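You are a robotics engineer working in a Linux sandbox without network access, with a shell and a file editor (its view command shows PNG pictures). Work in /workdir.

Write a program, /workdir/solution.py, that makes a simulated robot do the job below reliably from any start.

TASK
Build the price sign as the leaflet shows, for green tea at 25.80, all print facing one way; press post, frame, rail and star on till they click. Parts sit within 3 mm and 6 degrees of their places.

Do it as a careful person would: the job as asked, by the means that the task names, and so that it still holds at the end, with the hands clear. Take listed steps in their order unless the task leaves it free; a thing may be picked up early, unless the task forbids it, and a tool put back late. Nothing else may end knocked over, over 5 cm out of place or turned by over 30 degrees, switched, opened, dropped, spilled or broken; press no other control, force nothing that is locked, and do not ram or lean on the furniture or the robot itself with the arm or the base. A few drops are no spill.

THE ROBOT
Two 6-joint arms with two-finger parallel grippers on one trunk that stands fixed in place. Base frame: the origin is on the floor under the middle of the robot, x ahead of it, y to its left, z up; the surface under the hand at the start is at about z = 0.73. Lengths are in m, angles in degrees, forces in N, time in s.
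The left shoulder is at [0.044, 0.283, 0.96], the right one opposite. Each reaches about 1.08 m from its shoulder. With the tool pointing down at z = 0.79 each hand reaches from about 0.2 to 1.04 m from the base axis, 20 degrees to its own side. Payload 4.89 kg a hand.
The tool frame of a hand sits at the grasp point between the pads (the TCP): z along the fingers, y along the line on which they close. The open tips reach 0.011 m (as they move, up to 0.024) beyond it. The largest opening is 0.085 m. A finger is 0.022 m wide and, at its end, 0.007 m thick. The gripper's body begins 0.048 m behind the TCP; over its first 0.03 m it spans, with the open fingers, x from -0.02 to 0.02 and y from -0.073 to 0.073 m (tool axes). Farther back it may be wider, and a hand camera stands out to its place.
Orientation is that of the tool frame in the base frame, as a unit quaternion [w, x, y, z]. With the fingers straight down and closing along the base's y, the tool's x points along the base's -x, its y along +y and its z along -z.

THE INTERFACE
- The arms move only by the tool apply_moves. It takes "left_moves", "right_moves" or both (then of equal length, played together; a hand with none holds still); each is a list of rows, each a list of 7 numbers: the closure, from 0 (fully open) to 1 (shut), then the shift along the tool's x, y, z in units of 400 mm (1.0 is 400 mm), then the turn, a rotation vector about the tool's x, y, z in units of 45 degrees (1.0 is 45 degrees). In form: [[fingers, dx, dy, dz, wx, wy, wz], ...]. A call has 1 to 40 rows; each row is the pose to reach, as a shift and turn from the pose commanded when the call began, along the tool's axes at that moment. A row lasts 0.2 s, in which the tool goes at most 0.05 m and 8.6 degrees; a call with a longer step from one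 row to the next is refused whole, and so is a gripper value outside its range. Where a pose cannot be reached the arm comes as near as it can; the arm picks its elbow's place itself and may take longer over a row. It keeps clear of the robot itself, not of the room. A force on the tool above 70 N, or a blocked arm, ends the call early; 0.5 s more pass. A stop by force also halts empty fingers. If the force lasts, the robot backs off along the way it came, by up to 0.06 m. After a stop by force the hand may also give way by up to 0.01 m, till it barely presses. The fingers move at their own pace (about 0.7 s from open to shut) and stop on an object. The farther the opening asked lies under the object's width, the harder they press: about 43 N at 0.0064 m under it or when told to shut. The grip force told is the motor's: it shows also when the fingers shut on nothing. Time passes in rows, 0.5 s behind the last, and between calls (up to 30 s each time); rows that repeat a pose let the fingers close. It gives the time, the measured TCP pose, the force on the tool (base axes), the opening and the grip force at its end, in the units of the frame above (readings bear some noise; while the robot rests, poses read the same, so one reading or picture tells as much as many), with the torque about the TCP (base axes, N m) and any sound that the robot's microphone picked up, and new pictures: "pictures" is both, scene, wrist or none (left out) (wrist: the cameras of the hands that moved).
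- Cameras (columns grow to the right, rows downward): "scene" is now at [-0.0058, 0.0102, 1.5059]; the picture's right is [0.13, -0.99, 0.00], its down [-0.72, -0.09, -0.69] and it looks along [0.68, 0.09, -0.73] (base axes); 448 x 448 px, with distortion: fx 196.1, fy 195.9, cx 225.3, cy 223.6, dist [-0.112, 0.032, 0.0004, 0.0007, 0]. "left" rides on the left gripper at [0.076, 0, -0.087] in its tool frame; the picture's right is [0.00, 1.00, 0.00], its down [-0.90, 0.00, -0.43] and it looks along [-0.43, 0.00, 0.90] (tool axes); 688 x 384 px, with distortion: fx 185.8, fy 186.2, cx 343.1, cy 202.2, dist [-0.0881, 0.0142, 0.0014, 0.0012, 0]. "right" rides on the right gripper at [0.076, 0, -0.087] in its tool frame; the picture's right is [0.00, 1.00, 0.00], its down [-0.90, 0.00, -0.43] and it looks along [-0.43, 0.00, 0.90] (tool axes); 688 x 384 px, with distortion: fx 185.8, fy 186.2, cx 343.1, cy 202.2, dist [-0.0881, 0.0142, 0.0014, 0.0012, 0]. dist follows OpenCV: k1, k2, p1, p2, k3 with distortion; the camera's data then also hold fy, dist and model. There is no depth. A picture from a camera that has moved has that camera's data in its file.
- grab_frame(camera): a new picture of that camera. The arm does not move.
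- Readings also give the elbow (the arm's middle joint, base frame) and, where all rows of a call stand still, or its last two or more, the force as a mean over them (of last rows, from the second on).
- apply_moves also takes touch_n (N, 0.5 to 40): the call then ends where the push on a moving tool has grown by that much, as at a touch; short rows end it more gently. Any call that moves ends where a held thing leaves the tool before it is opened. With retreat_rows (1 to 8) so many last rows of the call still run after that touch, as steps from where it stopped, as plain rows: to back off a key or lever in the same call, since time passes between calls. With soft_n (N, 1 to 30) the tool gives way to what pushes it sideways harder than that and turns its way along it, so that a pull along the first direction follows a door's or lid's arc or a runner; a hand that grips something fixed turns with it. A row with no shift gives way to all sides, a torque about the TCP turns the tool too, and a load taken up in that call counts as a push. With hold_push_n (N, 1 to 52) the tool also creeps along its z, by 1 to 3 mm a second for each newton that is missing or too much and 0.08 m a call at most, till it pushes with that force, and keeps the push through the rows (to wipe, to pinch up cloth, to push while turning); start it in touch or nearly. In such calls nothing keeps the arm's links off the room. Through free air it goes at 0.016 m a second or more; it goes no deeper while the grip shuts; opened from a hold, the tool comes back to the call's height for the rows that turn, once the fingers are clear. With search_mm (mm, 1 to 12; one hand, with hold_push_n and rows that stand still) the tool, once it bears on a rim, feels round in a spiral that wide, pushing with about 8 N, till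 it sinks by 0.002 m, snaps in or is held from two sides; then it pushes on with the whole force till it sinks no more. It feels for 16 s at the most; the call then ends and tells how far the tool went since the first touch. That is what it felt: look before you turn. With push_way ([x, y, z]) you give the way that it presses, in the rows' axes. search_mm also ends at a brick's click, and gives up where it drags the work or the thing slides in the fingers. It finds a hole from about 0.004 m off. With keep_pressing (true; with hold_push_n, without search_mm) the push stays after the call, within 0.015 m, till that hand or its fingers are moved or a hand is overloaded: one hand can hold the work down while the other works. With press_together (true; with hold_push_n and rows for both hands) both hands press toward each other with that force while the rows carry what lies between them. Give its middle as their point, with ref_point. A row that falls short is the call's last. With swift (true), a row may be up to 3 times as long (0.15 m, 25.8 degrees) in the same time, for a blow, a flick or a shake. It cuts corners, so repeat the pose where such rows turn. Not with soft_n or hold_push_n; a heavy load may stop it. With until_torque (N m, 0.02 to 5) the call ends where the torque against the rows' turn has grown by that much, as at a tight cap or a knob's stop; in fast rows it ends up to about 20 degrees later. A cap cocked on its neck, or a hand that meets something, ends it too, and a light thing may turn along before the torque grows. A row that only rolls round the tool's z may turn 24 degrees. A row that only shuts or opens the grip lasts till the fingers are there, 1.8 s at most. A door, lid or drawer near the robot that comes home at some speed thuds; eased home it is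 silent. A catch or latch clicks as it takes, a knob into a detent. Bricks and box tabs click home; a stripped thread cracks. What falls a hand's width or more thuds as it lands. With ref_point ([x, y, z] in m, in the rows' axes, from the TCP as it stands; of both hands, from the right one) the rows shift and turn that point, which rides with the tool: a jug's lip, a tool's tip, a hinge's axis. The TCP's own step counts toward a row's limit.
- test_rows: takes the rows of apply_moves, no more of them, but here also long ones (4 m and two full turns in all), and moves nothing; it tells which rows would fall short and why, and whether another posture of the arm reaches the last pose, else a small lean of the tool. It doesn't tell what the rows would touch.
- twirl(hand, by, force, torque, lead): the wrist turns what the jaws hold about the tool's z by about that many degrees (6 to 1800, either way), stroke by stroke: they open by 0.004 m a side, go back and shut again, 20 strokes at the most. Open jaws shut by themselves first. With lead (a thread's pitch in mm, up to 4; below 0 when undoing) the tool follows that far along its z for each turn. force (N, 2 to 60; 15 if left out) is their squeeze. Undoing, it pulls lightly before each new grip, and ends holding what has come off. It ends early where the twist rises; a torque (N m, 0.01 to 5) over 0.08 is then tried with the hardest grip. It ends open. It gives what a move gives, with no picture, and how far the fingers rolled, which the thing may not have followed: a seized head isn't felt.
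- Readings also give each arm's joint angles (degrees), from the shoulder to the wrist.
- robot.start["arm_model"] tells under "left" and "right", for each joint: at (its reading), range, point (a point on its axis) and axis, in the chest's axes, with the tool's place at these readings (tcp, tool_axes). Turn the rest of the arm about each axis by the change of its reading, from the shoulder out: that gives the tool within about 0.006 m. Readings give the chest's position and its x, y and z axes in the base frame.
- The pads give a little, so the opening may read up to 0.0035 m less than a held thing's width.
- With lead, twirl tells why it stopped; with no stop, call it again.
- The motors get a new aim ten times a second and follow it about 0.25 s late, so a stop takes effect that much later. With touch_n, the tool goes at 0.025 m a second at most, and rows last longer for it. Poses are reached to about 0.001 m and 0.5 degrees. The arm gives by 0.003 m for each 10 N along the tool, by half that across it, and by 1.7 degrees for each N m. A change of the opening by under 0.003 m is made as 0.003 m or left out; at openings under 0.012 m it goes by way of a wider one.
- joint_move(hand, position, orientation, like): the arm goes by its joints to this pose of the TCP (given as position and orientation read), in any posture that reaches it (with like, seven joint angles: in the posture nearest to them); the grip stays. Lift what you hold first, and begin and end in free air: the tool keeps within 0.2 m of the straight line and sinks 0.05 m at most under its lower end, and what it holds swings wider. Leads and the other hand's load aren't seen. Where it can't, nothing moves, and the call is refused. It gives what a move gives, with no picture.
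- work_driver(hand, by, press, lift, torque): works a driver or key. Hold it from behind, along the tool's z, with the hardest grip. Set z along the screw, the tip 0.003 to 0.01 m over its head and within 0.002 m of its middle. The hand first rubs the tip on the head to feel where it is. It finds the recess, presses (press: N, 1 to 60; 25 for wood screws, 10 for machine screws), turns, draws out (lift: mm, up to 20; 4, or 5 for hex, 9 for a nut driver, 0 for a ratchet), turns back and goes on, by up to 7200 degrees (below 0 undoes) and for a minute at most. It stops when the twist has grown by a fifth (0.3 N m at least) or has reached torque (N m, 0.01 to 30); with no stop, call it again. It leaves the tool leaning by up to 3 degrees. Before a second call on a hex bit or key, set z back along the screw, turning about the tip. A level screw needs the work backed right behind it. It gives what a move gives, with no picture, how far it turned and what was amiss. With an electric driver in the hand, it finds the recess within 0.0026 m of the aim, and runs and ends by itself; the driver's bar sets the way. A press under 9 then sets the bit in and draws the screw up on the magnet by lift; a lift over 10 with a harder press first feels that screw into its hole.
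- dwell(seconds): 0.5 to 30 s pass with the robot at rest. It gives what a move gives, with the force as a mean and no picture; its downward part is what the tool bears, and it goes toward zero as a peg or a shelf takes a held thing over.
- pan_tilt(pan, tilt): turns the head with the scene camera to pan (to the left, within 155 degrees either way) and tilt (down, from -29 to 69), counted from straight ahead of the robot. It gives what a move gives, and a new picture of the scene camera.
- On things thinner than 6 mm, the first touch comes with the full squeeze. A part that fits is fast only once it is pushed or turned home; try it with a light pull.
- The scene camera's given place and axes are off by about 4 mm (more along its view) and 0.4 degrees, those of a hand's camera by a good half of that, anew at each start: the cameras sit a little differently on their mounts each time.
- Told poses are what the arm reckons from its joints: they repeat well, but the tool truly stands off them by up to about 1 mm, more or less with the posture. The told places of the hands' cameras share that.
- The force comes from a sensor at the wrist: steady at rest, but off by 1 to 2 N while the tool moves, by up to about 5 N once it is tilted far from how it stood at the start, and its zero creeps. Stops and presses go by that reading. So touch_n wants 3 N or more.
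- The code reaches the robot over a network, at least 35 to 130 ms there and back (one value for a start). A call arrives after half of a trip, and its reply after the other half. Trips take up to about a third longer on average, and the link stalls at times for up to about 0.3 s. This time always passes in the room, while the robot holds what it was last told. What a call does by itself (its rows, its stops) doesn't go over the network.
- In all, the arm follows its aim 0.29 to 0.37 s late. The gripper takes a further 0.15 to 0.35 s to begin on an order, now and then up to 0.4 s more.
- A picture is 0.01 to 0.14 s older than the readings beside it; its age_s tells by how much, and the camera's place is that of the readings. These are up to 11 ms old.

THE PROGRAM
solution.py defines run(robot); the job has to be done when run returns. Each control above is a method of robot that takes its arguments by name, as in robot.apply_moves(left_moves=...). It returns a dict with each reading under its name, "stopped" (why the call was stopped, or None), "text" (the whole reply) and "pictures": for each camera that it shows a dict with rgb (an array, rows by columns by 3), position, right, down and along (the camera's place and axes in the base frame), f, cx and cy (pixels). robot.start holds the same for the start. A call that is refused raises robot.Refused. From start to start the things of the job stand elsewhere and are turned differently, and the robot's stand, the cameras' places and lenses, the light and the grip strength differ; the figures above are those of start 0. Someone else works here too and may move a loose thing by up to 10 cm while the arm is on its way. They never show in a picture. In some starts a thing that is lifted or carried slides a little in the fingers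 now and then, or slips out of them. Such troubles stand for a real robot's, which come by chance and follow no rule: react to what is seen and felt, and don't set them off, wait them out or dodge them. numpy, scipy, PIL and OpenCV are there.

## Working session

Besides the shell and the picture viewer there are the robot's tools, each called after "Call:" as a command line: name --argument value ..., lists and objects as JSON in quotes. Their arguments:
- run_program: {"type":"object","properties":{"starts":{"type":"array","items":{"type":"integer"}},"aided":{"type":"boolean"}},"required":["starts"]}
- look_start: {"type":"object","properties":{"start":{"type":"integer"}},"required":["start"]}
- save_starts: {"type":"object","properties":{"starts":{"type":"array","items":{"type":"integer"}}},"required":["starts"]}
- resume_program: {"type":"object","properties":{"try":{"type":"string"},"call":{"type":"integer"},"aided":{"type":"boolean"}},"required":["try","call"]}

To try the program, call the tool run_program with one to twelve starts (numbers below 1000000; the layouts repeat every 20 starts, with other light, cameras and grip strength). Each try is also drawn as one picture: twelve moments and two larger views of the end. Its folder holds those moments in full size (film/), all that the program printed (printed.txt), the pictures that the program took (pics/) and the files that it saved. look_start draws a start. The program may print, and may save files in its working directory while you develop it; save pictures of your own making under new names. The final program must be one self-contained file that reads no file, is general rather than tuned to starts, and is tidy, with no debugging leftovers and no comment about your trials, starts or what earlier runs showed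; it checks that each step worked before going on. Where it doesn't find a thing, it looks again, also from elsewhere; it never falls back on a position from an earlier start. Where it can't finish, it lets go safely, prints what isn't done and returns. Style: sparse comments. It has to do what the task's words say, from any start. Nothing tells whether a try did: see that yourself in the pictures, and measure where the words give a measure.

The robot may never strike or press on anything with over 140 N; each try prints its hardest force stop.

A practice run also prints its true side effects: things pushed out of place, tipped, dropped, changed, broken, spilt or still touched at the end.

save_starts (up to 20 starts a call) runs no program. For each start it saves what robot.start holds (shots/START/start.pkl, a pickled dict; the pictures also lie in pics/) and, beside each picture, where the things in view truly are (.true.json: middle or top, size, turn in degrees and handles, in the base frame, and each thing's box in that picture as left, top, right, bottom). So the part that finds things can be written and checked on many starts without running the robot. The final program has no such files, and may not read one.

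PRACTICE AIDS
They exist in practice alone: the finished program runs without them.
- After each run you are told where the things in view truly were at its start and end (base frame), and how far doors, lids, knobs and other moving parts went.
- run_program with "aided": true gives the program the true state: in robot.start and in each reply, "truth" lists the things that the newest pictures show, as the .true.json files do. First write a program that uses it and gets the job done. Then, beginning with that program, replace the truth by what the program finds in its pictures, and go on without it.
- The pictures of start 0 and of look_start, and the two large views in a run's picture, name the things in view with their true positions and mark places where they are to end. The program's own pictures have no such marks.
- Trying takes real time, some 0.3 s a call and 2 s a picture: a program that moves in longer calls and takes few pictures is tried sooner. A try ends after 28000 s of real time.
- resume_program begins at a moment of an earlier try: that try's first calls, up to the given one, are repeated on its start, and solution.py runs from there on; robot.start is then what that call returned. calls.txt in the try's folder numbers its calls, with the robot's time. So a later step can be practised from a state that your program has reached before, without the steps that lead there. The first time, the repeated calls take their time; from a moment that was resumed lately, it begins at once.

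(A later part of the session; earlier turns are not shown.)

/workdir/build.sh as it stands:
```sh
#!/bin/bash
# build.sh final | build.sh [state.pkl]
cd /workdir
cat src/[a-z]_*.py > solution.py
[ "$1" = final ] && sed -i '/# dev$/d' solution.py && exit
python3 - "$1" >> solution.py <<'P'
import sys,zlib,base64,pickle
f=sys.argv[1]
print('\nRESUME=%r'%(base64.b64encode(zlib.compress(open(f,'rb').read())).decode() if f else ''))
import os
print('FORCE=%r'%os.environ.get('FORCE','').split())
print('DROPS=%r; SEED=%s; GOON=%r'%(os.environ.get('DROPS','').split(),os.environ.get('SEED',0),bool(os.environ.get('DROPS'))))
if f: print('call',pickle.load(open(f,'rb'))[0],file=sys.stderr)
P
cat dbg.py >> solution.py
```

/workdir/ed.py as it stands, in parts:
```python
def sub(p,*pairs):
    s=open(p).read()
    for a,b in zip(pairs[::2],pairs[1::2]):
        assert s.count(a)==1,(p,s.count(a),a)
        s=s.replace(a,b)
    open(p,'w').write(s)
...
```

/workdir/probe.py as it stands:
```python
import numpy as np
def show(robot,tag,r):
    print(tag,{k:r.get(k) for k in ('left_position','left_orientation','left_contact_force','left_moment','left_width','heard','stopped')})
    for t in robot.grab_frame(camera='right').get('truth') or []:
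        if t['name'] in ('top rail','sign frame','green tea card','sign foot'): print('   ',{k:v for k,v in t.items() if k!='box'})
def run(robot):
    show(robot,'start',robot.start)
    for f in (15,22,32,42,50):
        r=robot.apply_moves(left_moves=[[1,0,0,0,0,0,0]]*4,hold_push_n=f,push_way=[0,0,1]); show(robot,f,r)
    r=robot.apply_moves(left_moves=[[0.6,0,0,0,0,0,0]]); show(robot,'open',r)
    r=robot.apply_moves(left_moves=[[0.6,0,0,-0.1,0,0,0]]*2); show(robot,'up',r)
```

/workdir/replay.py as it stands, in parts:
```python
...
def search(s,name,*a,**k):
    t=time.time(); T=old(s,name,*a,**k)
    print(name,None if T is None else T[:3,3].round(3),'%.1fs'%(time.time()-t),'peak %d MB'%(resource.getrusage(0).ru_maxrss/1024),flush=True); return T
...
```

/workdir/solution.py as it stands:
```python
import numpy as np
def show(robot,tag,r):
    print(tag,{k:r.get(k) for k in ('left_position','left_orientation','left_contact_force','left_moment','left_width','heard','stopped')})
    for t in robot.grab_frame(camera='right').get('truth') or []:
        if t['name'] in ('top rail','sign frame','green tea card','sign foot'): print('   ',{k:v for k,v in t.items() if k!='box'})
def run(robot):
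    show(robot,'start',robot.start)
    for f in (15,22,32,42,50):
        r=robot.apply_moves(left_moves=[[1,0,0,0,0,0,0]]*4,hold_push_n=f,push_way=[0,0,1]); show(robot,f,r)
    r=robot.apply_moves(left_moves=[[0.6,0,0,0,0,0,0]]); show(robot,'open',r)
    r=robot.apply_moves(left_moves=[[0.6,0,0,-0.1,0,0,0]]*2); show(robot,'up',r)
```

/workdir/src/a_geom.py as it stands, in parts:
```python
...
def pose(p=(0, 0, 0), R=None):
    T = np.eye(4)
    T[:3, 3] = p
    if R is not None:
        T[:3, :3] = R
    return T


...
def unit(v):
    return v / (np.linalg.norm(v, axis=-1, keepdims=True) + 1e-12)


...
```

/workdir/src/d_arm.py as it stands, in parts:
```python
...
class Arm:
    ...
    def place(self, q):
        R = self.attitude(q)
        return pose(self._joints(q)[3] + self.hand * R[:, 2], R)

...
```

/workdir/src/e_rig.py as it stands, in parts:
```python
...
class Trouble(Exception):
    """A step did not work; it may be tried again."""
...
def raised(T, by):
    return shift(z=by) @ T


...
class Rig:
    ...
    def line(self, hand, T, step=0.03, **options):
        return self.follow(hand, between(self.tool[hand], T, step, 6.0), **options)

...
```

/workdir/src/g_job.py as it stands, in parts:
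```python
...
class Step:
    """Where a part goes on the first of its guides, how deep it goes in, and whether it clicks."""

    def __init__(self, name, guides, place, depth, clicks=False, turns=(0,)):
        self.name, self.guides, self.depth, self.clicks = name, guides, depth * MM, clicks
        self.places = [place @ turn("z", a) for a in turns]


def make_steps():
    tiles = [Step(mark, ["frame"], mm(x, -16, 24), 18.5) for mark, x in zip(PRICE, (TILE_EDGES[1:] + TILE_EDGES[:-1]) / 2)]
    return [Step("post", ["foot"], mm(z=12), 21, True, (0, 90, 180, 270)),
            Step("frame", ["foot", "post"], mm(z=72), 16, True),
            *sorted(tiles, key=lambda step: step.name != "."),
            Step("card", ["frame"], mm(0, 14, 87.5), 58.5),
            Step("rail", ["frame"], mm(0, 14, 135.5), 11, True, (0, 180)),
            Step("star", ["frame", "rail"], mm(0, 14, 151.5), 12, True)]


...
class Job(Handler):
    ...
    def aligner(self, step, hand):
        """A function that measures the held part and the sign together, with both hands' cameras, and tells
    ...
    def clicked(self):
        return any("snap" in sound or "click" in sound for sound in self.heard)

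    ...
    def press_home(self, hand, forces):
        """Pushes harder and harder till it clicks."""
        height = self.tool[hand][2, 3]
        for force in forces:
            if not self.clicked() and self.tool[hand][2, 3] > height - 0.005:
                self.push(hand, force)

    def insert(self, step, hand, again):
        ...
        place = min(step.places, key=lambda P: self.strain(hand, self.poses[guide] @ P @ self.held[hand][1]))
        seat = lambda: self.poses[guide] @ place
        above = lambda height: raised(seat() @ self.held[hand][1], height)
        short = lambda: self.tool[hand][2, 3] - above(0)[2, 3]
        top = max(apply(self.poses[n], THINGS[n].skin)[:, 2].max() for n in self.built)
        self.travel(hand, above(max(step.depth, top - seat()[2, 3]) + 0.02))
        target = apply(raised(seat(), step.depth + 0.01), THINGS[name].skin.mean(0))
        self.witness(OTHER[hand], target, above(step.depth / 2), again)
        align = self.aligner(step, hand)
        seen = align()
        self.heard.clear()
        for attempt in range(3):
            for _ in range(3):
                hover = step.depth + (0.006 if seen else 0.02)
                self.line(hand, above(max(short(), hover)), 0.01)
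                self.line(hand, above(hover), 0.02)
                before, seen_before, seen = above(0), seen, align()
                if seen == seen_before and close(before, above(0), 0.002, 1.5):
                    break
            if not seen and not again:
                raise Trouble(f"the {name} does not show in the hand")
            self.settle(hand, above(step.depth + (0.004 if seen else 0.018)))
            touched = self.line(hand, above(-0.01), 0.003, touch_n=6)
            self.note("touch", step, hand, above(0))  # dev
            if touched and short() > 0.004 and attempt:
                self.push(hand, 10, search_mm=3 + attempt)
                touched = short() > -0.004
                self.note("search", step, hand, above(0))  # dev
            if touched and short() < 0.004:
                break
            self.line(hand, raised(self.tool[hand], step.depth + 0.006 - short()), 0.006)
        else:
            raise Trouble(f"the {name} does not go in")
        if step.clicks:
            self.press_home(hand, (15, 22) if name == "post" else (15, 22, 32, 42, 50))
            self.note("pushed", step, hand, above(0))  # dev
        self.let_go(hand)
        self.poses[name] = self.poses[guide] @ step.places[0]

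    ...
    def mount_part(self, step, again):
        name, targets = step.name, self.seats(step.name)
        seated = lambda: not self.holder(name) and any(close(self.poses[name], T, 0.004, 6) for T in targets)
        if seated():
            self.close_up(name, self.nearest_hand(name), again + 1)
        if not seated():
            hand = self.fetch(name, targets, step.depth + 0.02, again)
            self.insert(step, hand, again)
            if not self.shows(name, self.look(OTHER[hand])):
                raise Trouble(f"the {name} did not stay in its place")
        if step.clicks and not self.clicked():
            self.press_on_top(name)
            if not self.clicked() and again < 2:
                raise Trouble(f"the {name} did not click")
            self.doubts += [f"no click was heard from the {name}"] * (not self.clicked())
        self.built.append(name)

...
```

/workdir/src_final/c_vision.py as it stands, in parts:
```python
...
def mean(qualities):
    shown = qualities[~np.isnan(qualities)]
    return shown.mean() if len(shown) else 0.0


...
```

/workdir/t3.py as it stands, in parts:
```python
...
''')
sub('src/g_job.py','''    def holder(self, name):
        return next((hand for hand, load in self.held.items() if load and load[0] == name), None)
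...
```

```bash
cd /workdir && cut -c1-260 runs/032_start100/printed.txt | grep -v "sign foot"; ls runs/032_start100 runs/032_start100/pics; python3 - <<'E'
import cv2,numpy as np,glob,os
fs=sorted(glob.glob('runs/032_start100/pics/*right.png'))
def z(f,box=(225,150,465,215),s=6):
    im=cv2.imread(f)[box[1]:box[3],box[0]:box[2]]; im=(255*(im/255.)**0.7).astype(np.uint8)
    im=cv2.resize(im,None,fx=s,fy=s,interpolation=cv2.INTER_CUBIC); cv2.putText(im,f[5:],(4,18),0,0.6,(0,255,255),2); return im
print(fs)
cv2.imwrite('v/b.png',np.vstack([z(fs[-8]),z(fs[-3]),z(sorted(glob.glob('runs/031_start100/pics/*right.png'),key=lambda f:abs(int(os.path.basename(f).split('_')[0])-372))[0])]))
E
```

```text
start {'left_position': [0.4287, 0.0204, 0.9726], 'left_orientation': [-0.007, -0.012, 1.0, 0.0], 'left_contact_force': [0.2, 0.0, -0.1], 'left_moment': [0.05, 0.06, 0.02], 'left_width': 0.023, 'heard': None, 'stopped': "stopped in row 7 (left hand): the force
    {'name': 'green tea card', 'centre': [0.424, 0.023, 0.918], 'size': [0.24, 0.004, 0.056], 'yaw': -180.0, 'tilt': 0, 'foot_top_z': [0.89, 0.946]}
    {'name': 'sign frame', 'centre': [0.425, 0.037, 0.874], 'size': [0.256, 0.046, 0.147], 'yaw': -180.0, 'tilt': 0, 'foot_top_z': [0.8, 0.947]}
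    {'name': 'top rail', 'centre': [0.427, 0.02, 0.957], 'size': [0.263, 0.023, 0.027], 'yaw': -179.0, 'tilt': 3, 'foot_top_z': [0.939, 0.975]}
15 {'left_position': [0.4286, 0.0204, 0.9725], 'left_orientation': [-0.007, -0.011, 1.0, 0.0], 'left_contact_force': [-1.1, -0.7, 14.1], 'left_moment': [0.09, 0.41, 0.19], 'left_width': 0.023, 'heard': None, 'stopped': None}
    {'name': 'green tea card', 'centre': [0.424, 0.023, 0.918], 'size': [0.24, 0.004, 0.056], 'yaw': -180.0, 'tilt': 0, 'foot_top_z': [0.89, 0.946]}
    {'name': 'sign frame', 'centre': [0.425, 0.037, 0.874], 'size': [0.256, 0.046, 0.147], 'yaw': -180.0, 'tilt': 0, 'foot_top_z': [0.8, 0.947]}
    {'name': 'top rail', 'centre': [0.427, 0.02, 0.957], 'size': [0.263, 0.023, 0.027], 'yaw': -179.0, 'tilt': 3, 'foot_top_z': [0.939, 0.975]}
22 {'left_position': [0.4289, 0.02, 0.9724], 'left_orientation': [-0.005, -0.011, 1.0, 0.0], 'left_contact_force': [-1.9, 1.7, 20.8], 'left_moment': [0.15, 0.39, 0.18], 'left_width': 0.023, 'heard': None, 'stopped': None}
    {'name': 'green tea card', 'centre': [0.425, 0.022, 0.918], 'size': [0.24, 0.004, 0.056], 'yaw': -180.0, 'tilt': 0, 'foot_top_z': [0.89, 0.946]}
    {'name': 'sign frame', 'centre': [0.425, 0.037, 0.874], 'size': [0.256, 0.046, 0.147], 'yaw': -180.0, 'tilt': 0, 'foot_top_z': [0.8, 0.947]}
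    {'name': 'top rail', 'centre': [0.428, 0.02, 0.957], 'size': [0.263, 0.023, 0.027], 'yaw': -179.0, 'tilt': 3, 'foot_top_z': [0.939, 0.975]}
32 {'left_position': [0.4288, 0.02, 0.9723], 'left_orientation': [-0.002, -0.01, 1.0, -0.001], 'left_contact_force': [-1.8, 1.9, 31.9], 'left_moment': [0.16, 0.27, 0.16], 'left_width': 0.023, 'heard': None, 'stopped': None}
    {'name': 'green tea card', 'centre': [0.425, 0.022, 0.918], 'size': [0.24, 0.004, 0.056], 'yaw': -180.0, 'tilt': 0, 'foot_top_z': [0.89, 0.946]}
    {'name': 'sign frame', 'centre': [0.425, 0.037, 0.874], 'size': [0.256, 0.046, 0.147], 'yaw': -180.0, 'tilt': 0, 'foot_top_z': [0.8, 0.947]}
    {'name': 'top rail', 'centre': [0.428, 0.02, 0.957], 'size': [0.263, 0.023, 0.027], 'yaw': -179.0, 'tilt': 3, 'foot_top_z': [0.939, 0.975]}
42 {'left_position': [0.4291, 0.0199, 0.9723], 'left_orientation': [0.001, -0.01, 1.0, -0.001], 'left_contact_force': [-2.9, 2.4, 41.1], 'left_moment': [0.21, 0.19, 0.13], 'left_width': 0.023, 'heard': None, 'stopped': None}
    {'name': 'green tea card', 'centre': [0.425, 0.022, 0.918], 'size': [0.24, 0.004, 0.056], 'yaw': -180.0, 'tilt': 0, 'foot_top_z': [0.89, 0.946]}
    {'name': 'sign frame', 'centre': [0.425, 0.037, 0.874], 'size': [0.256, 0.046, 0.147], 'yaw': -180.0, 'tilt': 0, 'foot_top_z': [0.8, 0.948]}
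    {'name': 'top rail', 'centre': [0.428, 0.02, 0.957], 'size': [0.263, 0.023, 0.027], 'yaw': -179.0, 'tilt': 3, 'foot_top_z': [0.938, 0.975]}
50 {'left_position': [0.4293, 0.0199, 0.9634], 'left_orientation': [0.002, -0.011, 1.0, -0.002], 'left_contact_force': [-0.9, 0.9, 30.0], 'left_moment': [0.15, 0.06, 0.22], 'left_width': 0.023, 'heard': None, 'stopped': None}
    {'name': 'green tea card', 'centre': [0.425, 0.022, 0.918], 'size': [0.24, 0.004, 0.056], 'yaw': -180.0, 'tilt': 0, 'foot_top_z': [0.89, 0.946]}
    {'name': 'sign frame', 'centre': [0.425, 0.037, 0.874], 'size': [0.256, 0.046, 0.147], 'yaw': -180.0, 'tilt': 0, 'foot_top_z': [0.8, 0.947]}
    {'name': 'top rail', 'centre': [0.428, 0.02, 0.957], 'size': [0.263, 0.023, 0.027], 'yaw': -179.0, 'tilt': 2, 'foot_top_z': [0.939, 0.975]}
open {'left_position': [0.4293, 0.0199, 0.9634], 'left_orientation': [0.002, -0.011, 1.0, -0.002], 'left_contact_force': [0.0, -0.8, 0.3], 'left_moment': [0.07, 0.0, 0.0], 'left_width': 0.0339, 'heard': None, 'stopped': None}
    {'name': 'green tea card', 'centre': [0.425, 0.023, 0.918], 'size': [0.24, 0.004, 0.056], 'yaw': -180.0, 'tilt': 0, 'foot_top_z': [0.89, 0.946]}
    {'name': 'sign frame', 'centre': [0.425, 0.038, 0.874], 'size': [0.256, 0.046, 0.147], 'yaw': -180.0, 'tilt': 0, 'foot_top_z': [0.8, 0.947]}
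    {'name': 'top rail', 'centre': [0.426, 0.013, 0.951], 'size': [0.263, 0.023, 0.027], 'yaw': -179.0, 'tilt': 42, 'foot_top_z': [0.933, 0.969]}
up {'left_position': [0.4284, 0.0207, 0.9905], 'left_orientation': [-0.003, -0.012, 1.0, 0.003], 'left_contact_force': [0.0, -0.5, -0.4], 'left_moment': [0.06, 0.0, -0.01], 'left_width': 0.0339, 'heard': 'thud', 'stopped': None}
    {'name': 'green tea card', 'centre': [0.425, 0.023, 0.918], 'size': [0.24, 0.004, 0.056], 'yaw': -180.0, 'tilt': 0, 'foot_top_z': [0.89, 0.946]}
    {'name': 'sign frame', 'centre': [0.425, 0.037, 0.874], 'size': [0.256, 0.046, 0.147], 'yaw': -180.0, 'tilt': 0, 'foot_top_z': [0.8, 0.947]}
    {'name': 'top rail', 'centre': [0.426, -0.174, 0.744], 'size': [0.263, 0.023, 0.027], 'yaw': -179.0, 'tilt': 96, 'foot_top_z': [0.729, 0.76]}
runs/032_start100:
calls.txt
film
film.png
pics
printed.txt
solution.py

runs/032_start100/pics:
350_right.json
350_right.png
352_right.json
352_right.png
355_right.json
355_right.png
357_right.json
357_right.png
359_right.json
359_right.png
361_right.json
361_right.png
363_right.json
363_right.png
365_right.json
365_right.png
['runs/032_start100/pics/350_right.png', 'runs/032_start100/pics/352_right.png', 'runs/032_start100/pics/355_right.png', 'runs/032_start100/pics/357_right.png', 'runs/032_start100/pics/359_right.png', 'runs/032_start100/pics/361_right.png', 'runs/032_start100/pics/363_right.png', 'runs/032_start100/pics/365_right.png']
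```

```bash
cd /workdir; cat > t27.py <<'E'
import glob,re,collections,numpy as np
np.set_printoptions(precision=1,suppress=True,linewidth=200)
import sys
E=collections.defaultdict(list); P=collections.defaultdict(list); N=collections.defaultdict(lambda:[0,0])
for f in sorted(sum((glob.glob('runs/%s/log.txt'%p) for p in sys.argv[1:]),[])):
    for l in open(f):
        m=re.search(r'shows (\S+) True \[(.*?)\] yaw (\S+) lean (\S+) truth (\[.*\]) (\S+)',l)
        if m:
            e=np.array(m[2].split(),float)-np.array(eval(m[5]))*1e3
            if abs(e).max()<8: E[m[1]].append([*e,(float(m[3])-float(m[6])+45)%90-45])
        m=re.search(r'(touch|pushed) (\S+) off goal \[(.*?)\] force \[(.*?)\]',l)
        if m:
            o=np.array(m[3].split(),float); F=np.array(m[4].split(),float)
            if m[1]=='touch': N[m[2]][int(o[2]>4)]+=1
            if o[2]<4: P[m[1],m[2]].append([*o,*F])
for k,v in E.items(): v=np.array(v); print('est-truth',k,len(v),'mean',v.mean(0),'sd',v.std(0),'max',abs(v).max(0),'touch ok/high',N[k])
for k,v in P.items(): v=np.array(v); print(k,len(v),'mean',v.mean(0),'sd',v.std(0),'max z',v[:,2].max())
E
python3 t27.py '02[1-8]*' '031*'
```

```text
est-truth post 24 mean [ 0.1 -0.1  0.4 -0.1] sd [1.3 0.5 0.6 0.4] max [5.8 1.1 1.8 0.9] touch ok/high [43, 15]
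est-truth frame 24 mean [-0.3 -0.   1.3 -0. ] sd [0.5 0.5 0.4 0.3] max [1.5 1.1 2.  0.4] touch ok/high [44, 1]
est-truth . 22 mean [-0.2 -0.1  1.7  0. ] sd [0.5 0.4 0.4 0.4] max [1.3 0.8 2.6 0.8] touch ok/high [42, 0]
est-truth 2 23 mean [-0.1 -0.   1.7  0.1] sd [0.5 0.5 0.4 0.3] max [1.1 1.3 2.6 0.6] touch ok/high [43, 1]
est-truth 5 24 mean [-0.3  0.   1.8 -0. ] sd [0.7 0.4 0.4 0.3] max [1.9 1.  2.6 0.8] touch ok/high [44, 0]
est-truth 8 24 mean [-0.6 -0.   2.  -0. ] sd [0.5 0.5 0.3 0.4] max [2.1 1.  2.7 0.8] touch ok/high [44, 1]
est-truth 0 24 mean [-0.6 -0.   1.9  0.1] sd [0.5 0.5 0.3 0.3] max [1.8 1.2 2.7 0.8] touch ok/high [44, 0]
est-truth yuan 19 mean [-0.5 -0.1  1.7 -0.1] sd [0.7 0.4 0.5 0.3] max [2.1 0.9 2.7 0.7] touch ok/high [42, 3]
est-truth card 23 mean [-0.4 -0.2  1.1 -0. ] sd [0.7 0.5 0.3 0.2] max [2.2 1.3 1.8 0.6] touch ok/high [43, 2]
est-truth rail 23 mean [-0.4 -0.7 -0.3  0.3] sd [0.8 1.1 0.4 0.3] max [1.7 2.7 1.5 1. ] touch ok/high [43, 2]
est-truth star 21 mean [-0.5 -0.   0.8  0. ] sd [0.5 0.5 0.3 0.4] max [1.8 0.9 1.5 1. ] touch ok/high [41, 0]
('touch', 'post') 43 mean [ 0.1 -0.1  0.7  0.1  0.2  1. ] sd [0.4 0.3 0.5 1.5 1.9 1.3] max z 2.16
('pushed', 'post') 45 mean [ 0.7  0.  -0.7 -1.3  0.5 18.6] sd [1.1 0.4 1.3 2.5 2.6 3.9] max z 0.64
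('touch', 'frame') 44 mean [-0.  -0.2  1.9 -0.1 -0.1 -0.7] sd [0.3 0.3 0.5 0.5 0.9 1.1] max z 3.31
('pushed', 'frame') 44 mean [ 0.  -0.5  0.4 -5.4  0.8 30. ] sd [0.4 0.4 0.4 1.9 4.  6.3] max z 1.4
('touch', '.') 42 mean [ 0.1  0.1 -0.2 -0.   0.   1. ] sd [0.3 0.3 0.5 0.6 0.6 0.6] max z 1.35
('touch', '2') 43 mean [ 0.   0.1 -0.5  0.1  0.1  1.2] sd [0.3 0.3 0.4 0.5 0.5 0.5] max z 0.45
('touch', '5') 44 mean [ 0.1  0.1 -0.5 -0.   0.1  1. ] sd [0.3 0.2 0.6 0.6 0.5 0.6] max z 0.72
('touch', '8') 44 mean [ 0.   0.1 -0.6  0.1  0.   0.8] sd [0.3 0.3 0.6 0.6 0.6 0.6] max z 0.45
('touch', '0') 44 mean [ 0.   0.1 -0.6  0.2 -0.   0.9] sd [0.3 0.2 0.5 0.6 0.4 0.5] max z 0.06
('touch', 'yuan') 42 mean [ 0.1  0.1 -2.5  0.5  0.1  0.9] sd [0.3 0.3 3.2 0.9 0.7 0.7] max z 0.64
('touch', 'card') 43 mean [-0.  -0.  -0.2 -0.   0.1  0.8] sd [0.3 0.3 0.5 0.6 0.7 0.7] max z 0.93
('touch', 'rail') 43 mean [ 0.   0.3  1.7 -0.3  0.5  0.6] sd [0.3 0.6 1.1 0.8 1.  1.2] max z 3.51
('pushed', 'rail') 43 mean [ 0.   0.3 -0.8 -3.3  3.3 21.3] sd [0.4 0.5 0.7 2.  3.4 7.4] max z 0.82
('touch', 'star') 41 mean [ 0.1  0.   0.8  0.2  0.2 -1. ] sd [0.3 0.2 0.5 0.9 0.6 1.3] max z 2.18
('pushed', 'star') 41 mean [0.1 0.  0.6 0.1 0.1 1.1] sd [0.3 0.2 0.2 1.  0.8 5.8] max z 1.14
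```

```bash
cd /workdir && python3 - <<'E'
from ed import sub
sub('src/g_job.py',
'''    """Where a part goes on the first of its guides, how deep it goes in, and whether it clicks."""

    def __init__(self, name, guides, place, depth, clicks=False, turns=(0,)):
        self.name, self.guides, self.depth, self.clicks = name, guides, depth * MM, clicks
''','''    """Where a part goes on the first of its guides, how deep it goes in, whether it clicks, and how far aside it
    must be held so as not to hide its place."""

    def __init__(self, name, guides, place, depth, clicks=False, turns=(0,), aside=0):
        self.name, self.guides, self.depth, self.clicks, self.aside = name, guides, depth * MM, clicks, aside * MM
''',
'11, True, (0, 180)),','11, True, (0, 180), aside=35),',
'''        align = self.aligner(step, hand)
        seen = align()
''','''        aside = pose(step.aside * np.r_[unit((target - self.tool[OTHER[hand]][:3, 3])[:2]), 0.3])
        align = self.aligner(step, hand)
        seen = align()
''',
'''                self.line(hand, above(max(short(), hover)), 0.01)
                self.line(hand, above(hover), 0.02)
''','''                self.line(hand, aside @ above(max(short(), hover)), 0.01)
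                self.line(hand, aside @ above(hover), 0.02)
''',
'''            if touched and short() < 0.004:
                break
            self.line(hand, raised(self.tool[hand], step.depth + 0.006 - short()), 0.006)
        else:
            raise Trouble(f"the {name} does not go in")
        if step.clicks:
            self.press_home(hand, (15, 22) if name == "post" else (15, 22, 32, 42, 50))
            self.note("pushed", step, hand, above(0))  # dev
''','''            if touched and short() < 0.004:
                if step.clicks:
                    self.press_home(hand, (15, 22) if name == "post" else (15, 22, 32, 42))
                    self.note("pushed", step, hand, above(0))  # dev
                if self.clicked() or not step.clicks or name == "post" or attempt == 2:
                    break
            self.line(hand, raised(self.tool[hand], step.depth + 0.006 - min(short(), step.depth)), 0.006)
        else:
            raise Trouble(f"the {name} does not go in")
''',
'''        if not seated():
            hand = self.fetch''','''        stayed = seated()
        if not stayed:
            hand = self.fetch''',
'if not self.clicked() and again < 2:','if not self.clicked() and not (stayed and again > 2):')
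E
sed -n '/def insert/,/def press_on_top/p' src/g_job.py
```

```text
    def insert(self, step, hand, again):
        """Lowers the held part into its place and lets go of it there."""
        name, guide = step.name, step.guides[0]
        place = min(step.places, key=lambda P: self.strain(hand, self.poses[guide] @ P @ self.held[hand][1]))
        seat = lambda: self.poses[guide] @ place
        above = lambda height: raised(seat() @ self.held[hand][1], height)
        short = lambda: self.tool[hand][2, 3] - above(0)[2, 3]
        top = max(apply(self.poses[n], THINGS[n].skin)[:, 2].max() for n in self.built)
        self.travel(hand, above(max(step.depth, top - seat()[2, 3]) + 0.02))
        target = apply(raised(seat(), step.depth + 0.01), THINGS[name].skin.mean(0))
        self.witness(OTHER[hand], target, above(step.depth / 2), again)
        aside = pose(step.aside * np.r_[unit((target - self.tool[OTHER[hand]][:3, 3])[:2]), 0.3])
        align = self.aligner(step, hand)
        seen = align()
        self.heard.clear()
        for attempt in range(3):
            for _ in range(3):
                hover = step.depth + (0.006 if seen else 0.02)
                self.line(hand, aside @ above(max(short(), hover)), 0.01)
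                self.line(hand, aside @ above(hover), 0.02)
                before, seen_before, seen = above(0), seen, align()
                if seen == seen_before and close(before, above(0), 0.002, 1.5):
                    break
            if not seen and not again:
                raise Trouble(f"the {name} does not show in the hand")
            self.settle(hand, above(step.depth + (0.004 if seen else 0.018)))
            touched = self.line(hand, above(-0.01), 0.003, touch_n=6)
            self.note("touch", step, hand, above(0))  # dev
            if touched and short() > 0.004 and attempt:
                self.push(hand, 10, search_mm=3 + attempt)
                touched = short() > -0.004
                self.note("search", step, hand, above(0))  # dev
            if touched and short() < 0.004:
                if step.clicks:
                    self.press_home(hand, (15, 22) if name == "post" else (15, 22, 32, 42))
                    self.note("pushed", step, hand, above(0))  # dev
                if self.clicked() or not step.clicks or name == "post" or attempt == 2:
                    break
            self.line(hand, raised(self.tool[hand], step.depth + 0.006 - min(short(), step.depth)), 0.006)
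        else:
            raise Trouble(f"the {name} does not go in")
        self.let_go(hand)
        self.poses[name] = self.poses[guide] @ step.places[0]

    def press_on_top(self, name):
```

```bash
cd /workdir; ./build.sh; python3 -m py_compile solution.py; rm -rf runs/01[0-6]_start*/pics runs/00*/pics; du -sh runs
```

```text
8.4G	runs
```

Call:
run_program --starts '[75,76,77,78,79,80,83,84]' --aided true

```text
start 75: the program ran to its end; ended at 631 s after 367 calls; force stops 0; side effects: none; picture: runs/033_start75/film.png
truly, at the start (base frame, m): sign foot middle [0.738, 0.117, 0.746], turned -119.0 degrees; figure eight tile middle [0.69, -0.072, 0.768], turned -85.0 degrees; point tile middle [0.7, -0.18, 0.768], turned -85.0 degrees; figure two tile middle [0.705, -0.233, 0.768], turned -85.0 degrees; figure zero tile middle [0.747, -0.088, 0.79], turned -85.0 degrees; white currency tile middle [0.753, -0.146, 0.79], turned -85.0 degrees; figure five tile middle [0.764, -0.261, 0.79], turned -85.0 degrees; green tea card middle [0.758, 0.365, 0.766], turned -84.0 degrees; sign post middle [0.672, 0.205, 0.74], turned -169.0 degrees; sign frame middle [0.927, 0.429, 0.803], turned -163.0 degrees; top rail middle [0.618, 0.392, 0.743], turned -82.0 degrees; orange star middle [0.857, -0.163, 0.772], turned -87.0 degrees; peach tea card middle [0.708, 0.36, 0.766], turned -84.0 degrees; card rack middle [0.733, 0.362, 0.742], turned -84.0 degrees; figure three tile middle [0.695, -0.126, 0.768], turned -85.0 degrees; figure nine tile middle [0.758, -0.203, 0.79], turned -85.0 degrees
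truly, at the end (base frame, m): sign foot middle [0.46, 0.02, 0.746], turned -180.0 degrees; figure eight tile middle [0.449, 0.036, 0.856], turned -180.0 degrees; point tile middle [0.48, 0.036, 0.856], turned -180.0 degrees; figure two tile middle [0.554, 0.037, 0.856], turned -180.0 degrees; figure zero tile middle [0.406, 0.035, 0.856], turned -179.0 degrees; white currency tile middle [0.365, 0.035, 0.856], turned -180.0 degrees; figure five tile middle [0.511, 0.036, 0.856], turned -180.0 degrees; green tea card middle [0.461, 0.006, 0.918], turned -180.0 degrees; sign post middle [0.46, 0.02, 0.779], turned 0.0 degrees; sign frame middle [0.46, 0.02, 0.874], turned -180.0 degrees; top rail middle [0.46, 0.006, 0.953], turned -179.0 degrees; orange star middle [0.46, 0.006, 0.987], turned -179.0 degrees; peach tea card middle [0.708, 0.36, 0.766], turned -84.0 degrees

start 76: the program ran to its end; ended at 655 s after 400 calls; force stops 0; side effects: none; picture: runs/033_start76/film.png
truly, at the start (base frame, m): sign foot middle [0.577, 0.039, 0.746], turned -122.0 degrees; figure eight tile middle [0.524, -0.202, 0.768], turned -81.0 degrees; point tile middle [0.541, -0.309, 0.768], turned -81.0 degrees; figure two tile middle [0.55, -0.362, 0.768], turned -81.0 degrees; figure zero tile middle [0.583, -0.214, 0.79], turned -81.0 degrees; white currency tile middle [0.592, -0.272, 0.79], turned -81.0 degrees; figure five tile middle [0.61, -0.386, 0.79], turned -81.0 degrees; green tea card middle [0.591, 0.32, 0.766], turned -89.0 degrees; sign post middle [0.751, -0.233, 0.74], turned 79.0 degrees; sign frame middle [0.681, 0.3, 0.813], turned -97.0 degrees; top rail middle [0.476, 0.33, 0.743], turned -94.0 degrees; orange star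 middle [0.695, -0.25, 0.772], turned -90.0 degrees; figure nine tile middle [0.601, -0.329, 0.79], turned -81.0 degrees; figure six tile middle [0.558, -0.416, 0.768], turned -81.0 degrees; peach tea card middle [0.541, 0.319, 0.766], turned -89.0 degrees; tile rack middle [0.569, -0.305, 0.752], turned -81.0 degrees
truly, at the end (base frame, m): sign foot middle [0.45, 0.023, 0.746], turned 176.0 degrees; figure eight tile middle [0.44, 0.04, 0.856], turned 176.0 degrees; point tile middle [0.471, 0.037, 0.856], turned 176.0 degrees; figure two tile middle [0.545, 0.032, 0.856], turned 176.0 degrees; figure zero tile middle [0.398, 0.042, 0.856], turned 176.0 degrees; white currency tile middle [0.356, 0.045, 0.856], turned 176.0 degrees; figure five tile middle [0.502, 0.035, 0.856], turned 177.0 degrees; green tea card middle [0.449, 0.009, 0.918], turned 176.0 degrees; sign post middle [0.45, 0.023, 0.779], turned -4.0 degrees; sign frame middle [0.45, 0.023, 0.874], turned 176.0 degrees; top rail middle [0.449, 0.009, 0.953], turned 176.0 degrees; orange star middle [0.449, 0.009, 0.987], turned 176.0 degrees; figure six tile middle [0.556, -0.416, 0.768], turned -82.0 degrees; peach tea card middle [0.541, 0.319, 0.766], turned -89.0 degrees; figure nine tile middle [0.6, -0.329, 0.79], turned -82.0 degrees; figure three tile middle [0.533, -0.255, 0.768], turned -82.0 degrees

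start 77: the program ran to its end; ended at 828 s after 455 calls; force stops 0; side effects: none; picture: runs/033_start77/film.png
truly, at the start (base frame, m): sign foot middle [0.646, -0.043, 0.746], turned 31.0 degrees; figure eight tile middle [0.666, -0.238, 0.768], turned -86.0 degrees; point tile middle [0.673, -0.345, 0.768], turned -86.0 degrees; figure two tile middle [0.676, -0.399, 0.768], turned -86.0 degrees; figure zero tile middle [0.724, -0.255, 0.79], turned -86.0 degrees; white currency tile middle [0.727, -0.313, 0.79], turned -86.0 degrees; figure five tile middle [0.734, -0.429, 0.79], turned -86.0 degrees; green tea card middle [0.754, 0.263, 0.766], turned -85.0 degrees; sign post middle [0.848, -0.386, 0.74], turned 141.0 degrees; sign frame middle [0.828, -0.003, 0.803], turned 100.0 degrees; top rail middle [0.628, 0.23, 0.743], turned -92.0 degrees; orange star middle [0.853, -0.286, 0.772], turned -86.0 degrees; figure six tile middle [0.68, -0.453, 0.768], turned -86.0 degrees; figure nine tile middle [0.731, -0.371, 0.79], turned -86.0 degrees; peach tea card middle [0.704, 0.258, 0.766], turned -85.0 degrees; figure three tile middle [0.67, -0.291, 0.768], turned -86.0 degrees
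truly, at the end (base frame, m): sign foot middle [0.476, -0.049, 0.746], turned -180.0 degrees; figure eight tile middle [0.465, -0.033, 0.856], turned -180.0 degrees; point tile middle [0.496, -0.033, 0.856], turned -180.0 degrees; figure two tile middle [0.57, -0.033, 0.856], turned -180.0 degrees; figure zero tile middle [0.421, -0.033, 0.856], turned -180.0 degrees; white currency tile middle [0.38, -0.033, 0.856], turned -180.0 degrees; figure five tile middle [0.527, -0.033, 0.856], turned 180.0 degrees; green tea card middle [0.476, -0.063, 0.918], turned -180.0 degrees; sign post middle [0.476, -0.049, 0.779], turned 0.0 degrees; sign frame middle [0.476, -0.049, 0.874], turned -180.0 degrees; top rail middle [0.476, -0.063, 0.953], turned -180.0 degrees; orange star middle [0.476, -0.063, 0.987], turned 180.0 degrees; figure six tile middle [0.677, -0.453, 0.768], turned -87.0 degrees; figure three tile middle [0.67, -0.292, 0.768], turned -88.0 degrees; figure nine tile middle [0.729, -0.372, 0.79], turned -88.0 degrees

start 78: the program ran to its end; ended at 870 s after 470 calls; force stops 0; side effects: none; picture: runs/033_start78/film.png
truly, at the start (base frame, m): sign foot middle [0.711, 0.01, 0.746], turned 58.0 degrees; figure eight tile middle [0.612, -0.167, 0.768], turned -89.0 degrees; point tile middle [0.614, -0.275, 0.768], turned -89.0 degrees; figure two tile middle [0.615, -0.329, 0.768], turned -89.0 degrees; figure zero tile middle [0.668, -0.186, 0.79], turned -89.0 degrees; white currency tile middle [0.669, -0.244, 0.79], turned -89.0 degrees; figure five tile middle [0.672, -0.36, 0.79], turned -89.0 degrees; green tea card middle [0.7, 0.31, 0.766], turned -84.0 degrees; sign post middle [0.76, -0.234, 0.75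], turned -171.0 degrees; sign frame middle [0.793, 0.263, 0.813], turned -93.0 degrees; top rail middle [0.578, 0.22, 0.743], turned -94.0 degrees; orange star middle [0.792, -0.254, 0.772], turned -95.0 degrees; figure nine tile middle [0.671, -0.302, 0.79], turned -89.0 degrees; figure three tile middle [0.613, -0.221, 0.768], turned -89.0 degrees; figure six tile middle [0.617, -0.383, 0.768], turned -89.0 degrees; tile rack middle [0.642, -0.274, 0.752], turned -89.0 degrees
truly, at the end (base frame, m): sign foot middle [0.415, -0.043, 0.746], turned -180.0 degrees; figure eight tile middle [0.404, -0.027, 0.856], turned -179.0 degrees; point tile middle [0.435, -0.026, 0.856], turned -180.0 degrees; figure two tile middle [0.509, -0.026, 0.856], turned -180.0 degrees; figure zero tile middle [0.361, -0.027, 0.856], turned -180.0 degrees; white currency tile middle [0.32, -0.027, 0.856], turned -180.0 degrees; figure five tile middle [0.465, -0.026, 0.856], turned -180.0 degrees; green tea card middle [0.415, -0.056, 0.918], turned -180.0 degrees; sign post middle [0.415, -0.043, 0.779], turned 0.0 degrees; sign frame middle [0.415, -0.043, 0.874], turned -180.0 degrees; top rail middle [0.415, -0.057, 0.953], turned 0.0 degrees; orange star middle [0.415, -0.057, 0.987], turned -180.0 degrees; figure six tile middle [0.617, -0.383, 0.768], turned -88.0 degrees; figure nine tile middle [0.671, -0.302, 0.79], turned -89.0 degrees; peach tea card middle [0.651, 0.305, 0.766], turned -84.0 degrees; figure three tile middle [0.613, -0.221, 0.768], turned -88.0 degrees

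start 79: the program ran to its end; ended at 651 s after 377 calls; force stops 0; side effects: none; picture: runs/033_start79/film.png
truly, at the start (base frame, m): sign foot middle [0.593, 0.039, 0.746], turned -150.0 degrees; figure eight tile middle [0.522, -0.146, 0.768], turned -84.0 degrees; point tile middle [0.533, -0.253, 0.768], turned -84.0 degrees; figure two tile middle [0.538, -0.307, 0.768], turned -84.0 degrees; figure zero tile middle [0.58, -0.161, 0.79], turned -84.0 degrees; white currency tile middle [0.585, -0.219, 0.79], turned -84.0 degrees; figure five tile middle [0.597, -0.334, 0.79], turned -84.0 degrees; green tea card middle [0.596, 0.329, 0.766], turned -86.0 degrees; sign post middle [0.465, -0.109, 0.74], turned -10.0 degrees; sign frame middle [0.773, 0.298, 0.803], turned 5.0 degrees; top rail middle [0.468, 0.305, 0.743], turned -78.0 degrees; orange star middle [0.686, -0.265, 0.772], turned -86.0 degrees; figure nine tile middle [0.591, -0.276, 0.79], turned -84.0 degrees; figure six tile middle [0.543, -0.36, 0.768], turned -84.0 degrees; tile rack middle [0.56, -0.25, 0.752], turned -84.0 degrees; figure three tile middle [0.527, -0.199, 0.768], turned -84.0 degrees
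truly, at the end (base frame, m): sign foot middle [0.449, 0.041, 0.746], turned -180.0 degrees; figure eight tile middle [0.438, 0.057, 0.856], turned -180.0 degrees; point tile middle [0.47, 0.056, 0.856], turned -180.0 degrees; figure two tile middle [0.544, 0.057, 0.856], turned 180.0 degrees; figure zero tile middle [0.395, 0.056, 0.856], turned 180.0 degrees; white currency tile middle [0.354, 0.056, 0.856], turned -180.0 degrees; figure five tile middle [0.5, 0.057, 0.856], turned -180.0 degrees; green tea card middle [0.45, 0.026, 0.918], turned -180.0 degrees; sign post middle [0.449, 0.041, 0.779], turned 0.0 degrees; sign frame middle [0.449, 0.041, 0.874], turned -180.0 degrees; top rail middle [0.449, 0.027, 0.953], turned 0.0 degrees; orange star middle [0.449, 0.027, 0.987], turned -180.0 degrees; figure six tile middle [0.543, -0.361, 0.768], turned -84.0 degrees; peach tea card middle [0.546, 0.325, 0.766], turned -86.0 degrees; figure nine tile middle [0.591, -0.276, 0.79], turned -84.0 degrees; card rack middle [0.571, 0.327, 0.742], turned -86.0 degrees

start 80: the program ran to its end; ended at 589 s after 347 calls; force stops 0; side effects: none; picture: runs/033_start80/film.png
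truly, at the start (base frame, m): sign foot middle [0.565, 0.104, 0.746], turned -90.0 degrees; figure eight tile middle [0.636, -0.098, 0.768], turned -89.0 degrees; point tile middle [0.638, -0.206, 0.768], turned -89.0 degrees; figure two tile middle [0.639, -0.26, 0.768], turned -89.0 degrees; figure zero tile middle [0.692, -0.118, 0.79], turned -89.0 degrees; white currency tile middle [0.694, -0.176, 0.79], turned -89.0 degrees; figure five tile middle [0.696, -0.292, 0.79], turned -89.0 degrees; green tea card middle [0.678, 0.402, 0.766], turned -88.0 degrees; sign post middle [0.771, -0.007, 0.745], turned 96.0 degrees; sign frame middle [0.789, 0.28, 0.813], turned -105.0 degrees; top rail middle [0.571, 0.392, 0.743], turned -90.0 degrees; orange star middle [0.805, -0.17, 0.772], turned -84.0 degrees; figure nine tile middle [0.695, -0.234, 0.79], turned -89.0 degrees; figure six tile middle [0.641, -0.314, 0.768], turned -89.0 degrees; tile rack middle [0.666, -0.206, 0.752], turned -89.0 degrees; figure three tile middle [0.637, -0.152, 0.768], turned -89.0 degrees
truly, at the end (base frame, m): sign foot middle [0.416, 0.017, 0.746], turned -180.0 degrees; figure eight tile middle [0.404, 0.033, 0.856], turned -180.0 degrees; point tile middle [0.435, 0.033, 0.856], turned -180.0 degrees; figure two tile middle [0.509, 0.034, 0.856], turned -180.0 degrees; figure zero tile middle [0.362, 0.033, 0.856], turned -180.0 degrees; white currency tile middle [0.32, 0.032, 0.856], turned -179.0 degrees; figure five tile middle [0.466, 0.033, 0.856], turned -180.0 degrees; green tea card middle [0.416, 0.003, 0.918], turned -180.0 degrees; sign post middle [0.416, 0.017, 0.779], turned 0.0 degrees; sign frame middle [0.416, 0.017, 0.874], turned -180.0 degrees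; top rail middle [0.416, 0.003, 0.953], turned -180.0 degrees; orange star middle [0.416, 0.003, 0.987], turned -179.0 degrees; peach tea card middle [0.628, 0.4, 0.766], turned -88.0 degrees; figure six tile middle [0.64, -0.315, 0.768], turned -88.0 degrees; card rack middle [0.653, 0.401, 0.742], turned -88.0 degrees; cup holder middle [0.595, -0.595, 0.745], turned -90.0 degrees

start 83: the program ran to its end; ended at 613 s after 373 calls; force stops 0; side effects: none; picture: runs/033_start83/film.png
truly, at the start (base frame, m): sign foot middle [0.664, 0.111, 0.746], turned -96.0 degrees; figure eight tile middle [0.606, -0.046, 0.768], turned -79.0 degrees; point tile middle [0.627, -0.152, 0.768], turned -79.0 degrees; figure two tile middle [0.637, -0.205, 0.768], turned -79.0 degrees; figure zero tile middle [0.665, -0.055, 0.79], turned -79.0 degrees; white currency tile middle [0.676, -0.112, 0.79], turned -79.0 degrees; figure five tile middle [0.699, -0.226, 0.79], turned -79.0 degrees; green tea card middle [0.714, 0.398, 0.766], turned -82.0 degrees; sign post middle [0.849, 0.133, 0.74], turned 76.0 degrees; sign frame middle [0.812, 0.321, 0.813], turned -91.0 degrees; top rail middle [0.577, 0.392, 0.743], turned -84.0 degrees; orange star middle [0.827, -0.169, 0.772], turned -90.0 degrees; peach tea card middle [0.665, 0.391, 0.766], turned -82.0 degrees; figure nine tile middle [0.687, -0.169, 0.79], turned -79.0 degrees; figure six tile middle [0.648, -0.258, 0.768], turned -79.0 degrees; card rack middle [0.689, 0.395, 0.742], turned -82.0 degrees
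truly, at the end (base frame, m): sign foot middle [0.42, 0.12, 0.746], turned 180.0 degrees; figure eight tile middle [0.41, 0.136, 0.856], turned 180.0 degrees; point tile middle [0.44, 0.136, 0.856], turned 180.0 degrees; figure two tile middle [0.514, 0.136, 0.856], turned 180.0 degrees; figure zero tile middle [0.366, 0.136, 0.856], turned 180.0 degrees; white currency tile middle [0.324, 0.136, 0.856], turned 180.0 degrees; figure five tile middle [0.471, 0.136, 0.856], turned 180.0 degrees; green tea card middle [0.421, 0.106, 0.918], turned 180.0 degrees; sign post middle [0.42, 0.12, 0.779], turned 0.0 degrees; sign frame middle [0.42, 0.12, 0.874], turned 180.0 degrees; top rail middle [0.42, 0.106, 0.953], turned 180.0 degrees; orange star middle [0.42, 0.106, 0.987], turned 180.0 degrees; peach tea card middle [0.665, 0.391, 0.766], turned -82.0 degrees; figure six tile middle [0.647, -0.258, 0.768], turned -78.0 degrees

start 84: the program ran to its end; ended at 642 s after 375 calls; force stops 0; side effects: none; picture: runs/033_start84/film.png
truly, at the start (base frame, m): sign foot middle [0.661, 0.065, 0.746], turned 83.0 degrees; figure eight tile middle [0.593, -0.104, 0.768], turned -95.0 degrees; point tile middle [0.584, -0.212, 0.768], turned -95.0 degrees; figure two tile middle [0.579, -0.265, 0.768], turned -95.0 degrees; figure zero tile middle [0.647, -0.129, 0.79], turned -95.0 degrees; white currency tile middle [0.642, -0.187, 0.79], turned -95.0 degrees; figure five tile middle [0.633, -0.303, 0.79], turned -95.0 degrees; green tea card middle [0.684, 0.361, 0.766], turned -86.0 degrees; sign post middle [0.727, -0.163, 0.74], turned 120.0 degrees; sign frame middle [0.869, 0.423, 0.809], turned -8.0 degrees; top rail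 middle [0.573, 0.366, 0.743], turned -91.0 degrees; orange star middle [0.806, -0.171, 0.772], turned -88.0 degrees; figure nine tile middle [0.637, -0.245, 0.79], turned -95.0 degrees; figure six tile middle [0.575, -0.319, 0.768], turned -95.0 degrees; peach tea card middle [0.634, 0.358, 0.766], turned -86.0 degrees; tile rack middle [0.612, -0.214, 0.752], turned -95.0 degrees
truly, at the end (base frame, m): sign foot middle [0.457, 0.07, 0.746], turned -180.0 degrees; figure eight tile middle [0.445, 0.086, 0.856], turned -179.0 degrees; point tile middle [0.477, 0.086, 0.856], turned -180.0 degrees; figure two tile middle [0.55, 0.086, 0.856], turned -180.0 degrees; figure zero tile middle [0.402, 0.085, 0.856], turned -179.0 degrees; white currency tile middle [0.362, 0.085, 0.856], turned -180.0 degrees; figure five tile middle [0.508, 0.086, 0.856], turned -180.0 degrees; green tea card middle [0.458, 0.055, 0.918], turned -180.0 degrees; sign post middle [0.457, 0.07, 0.779], turned 0.0 degrees; sign frame middle [0.457, 0.07, 0.874], turned -180.0 degrees; top rail middle [0.457, 0.056, 0.953], turned -180.0 degrees; orange star middle [0.457, 0.056, 0.987], turned -180.0 degrees; figure six tile middle [0.568, -0.318, 0.768], turned -96.0 degrees; peach tea card middle [0.634, 0.358, 0.766], turned -86.0 degrees; figure nine tile middle [0.632, -0.245, 0.79], turned -96.0 degrees; card rack middle [0.659, 0.359, 0.742], turned -86.0 degrees
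```

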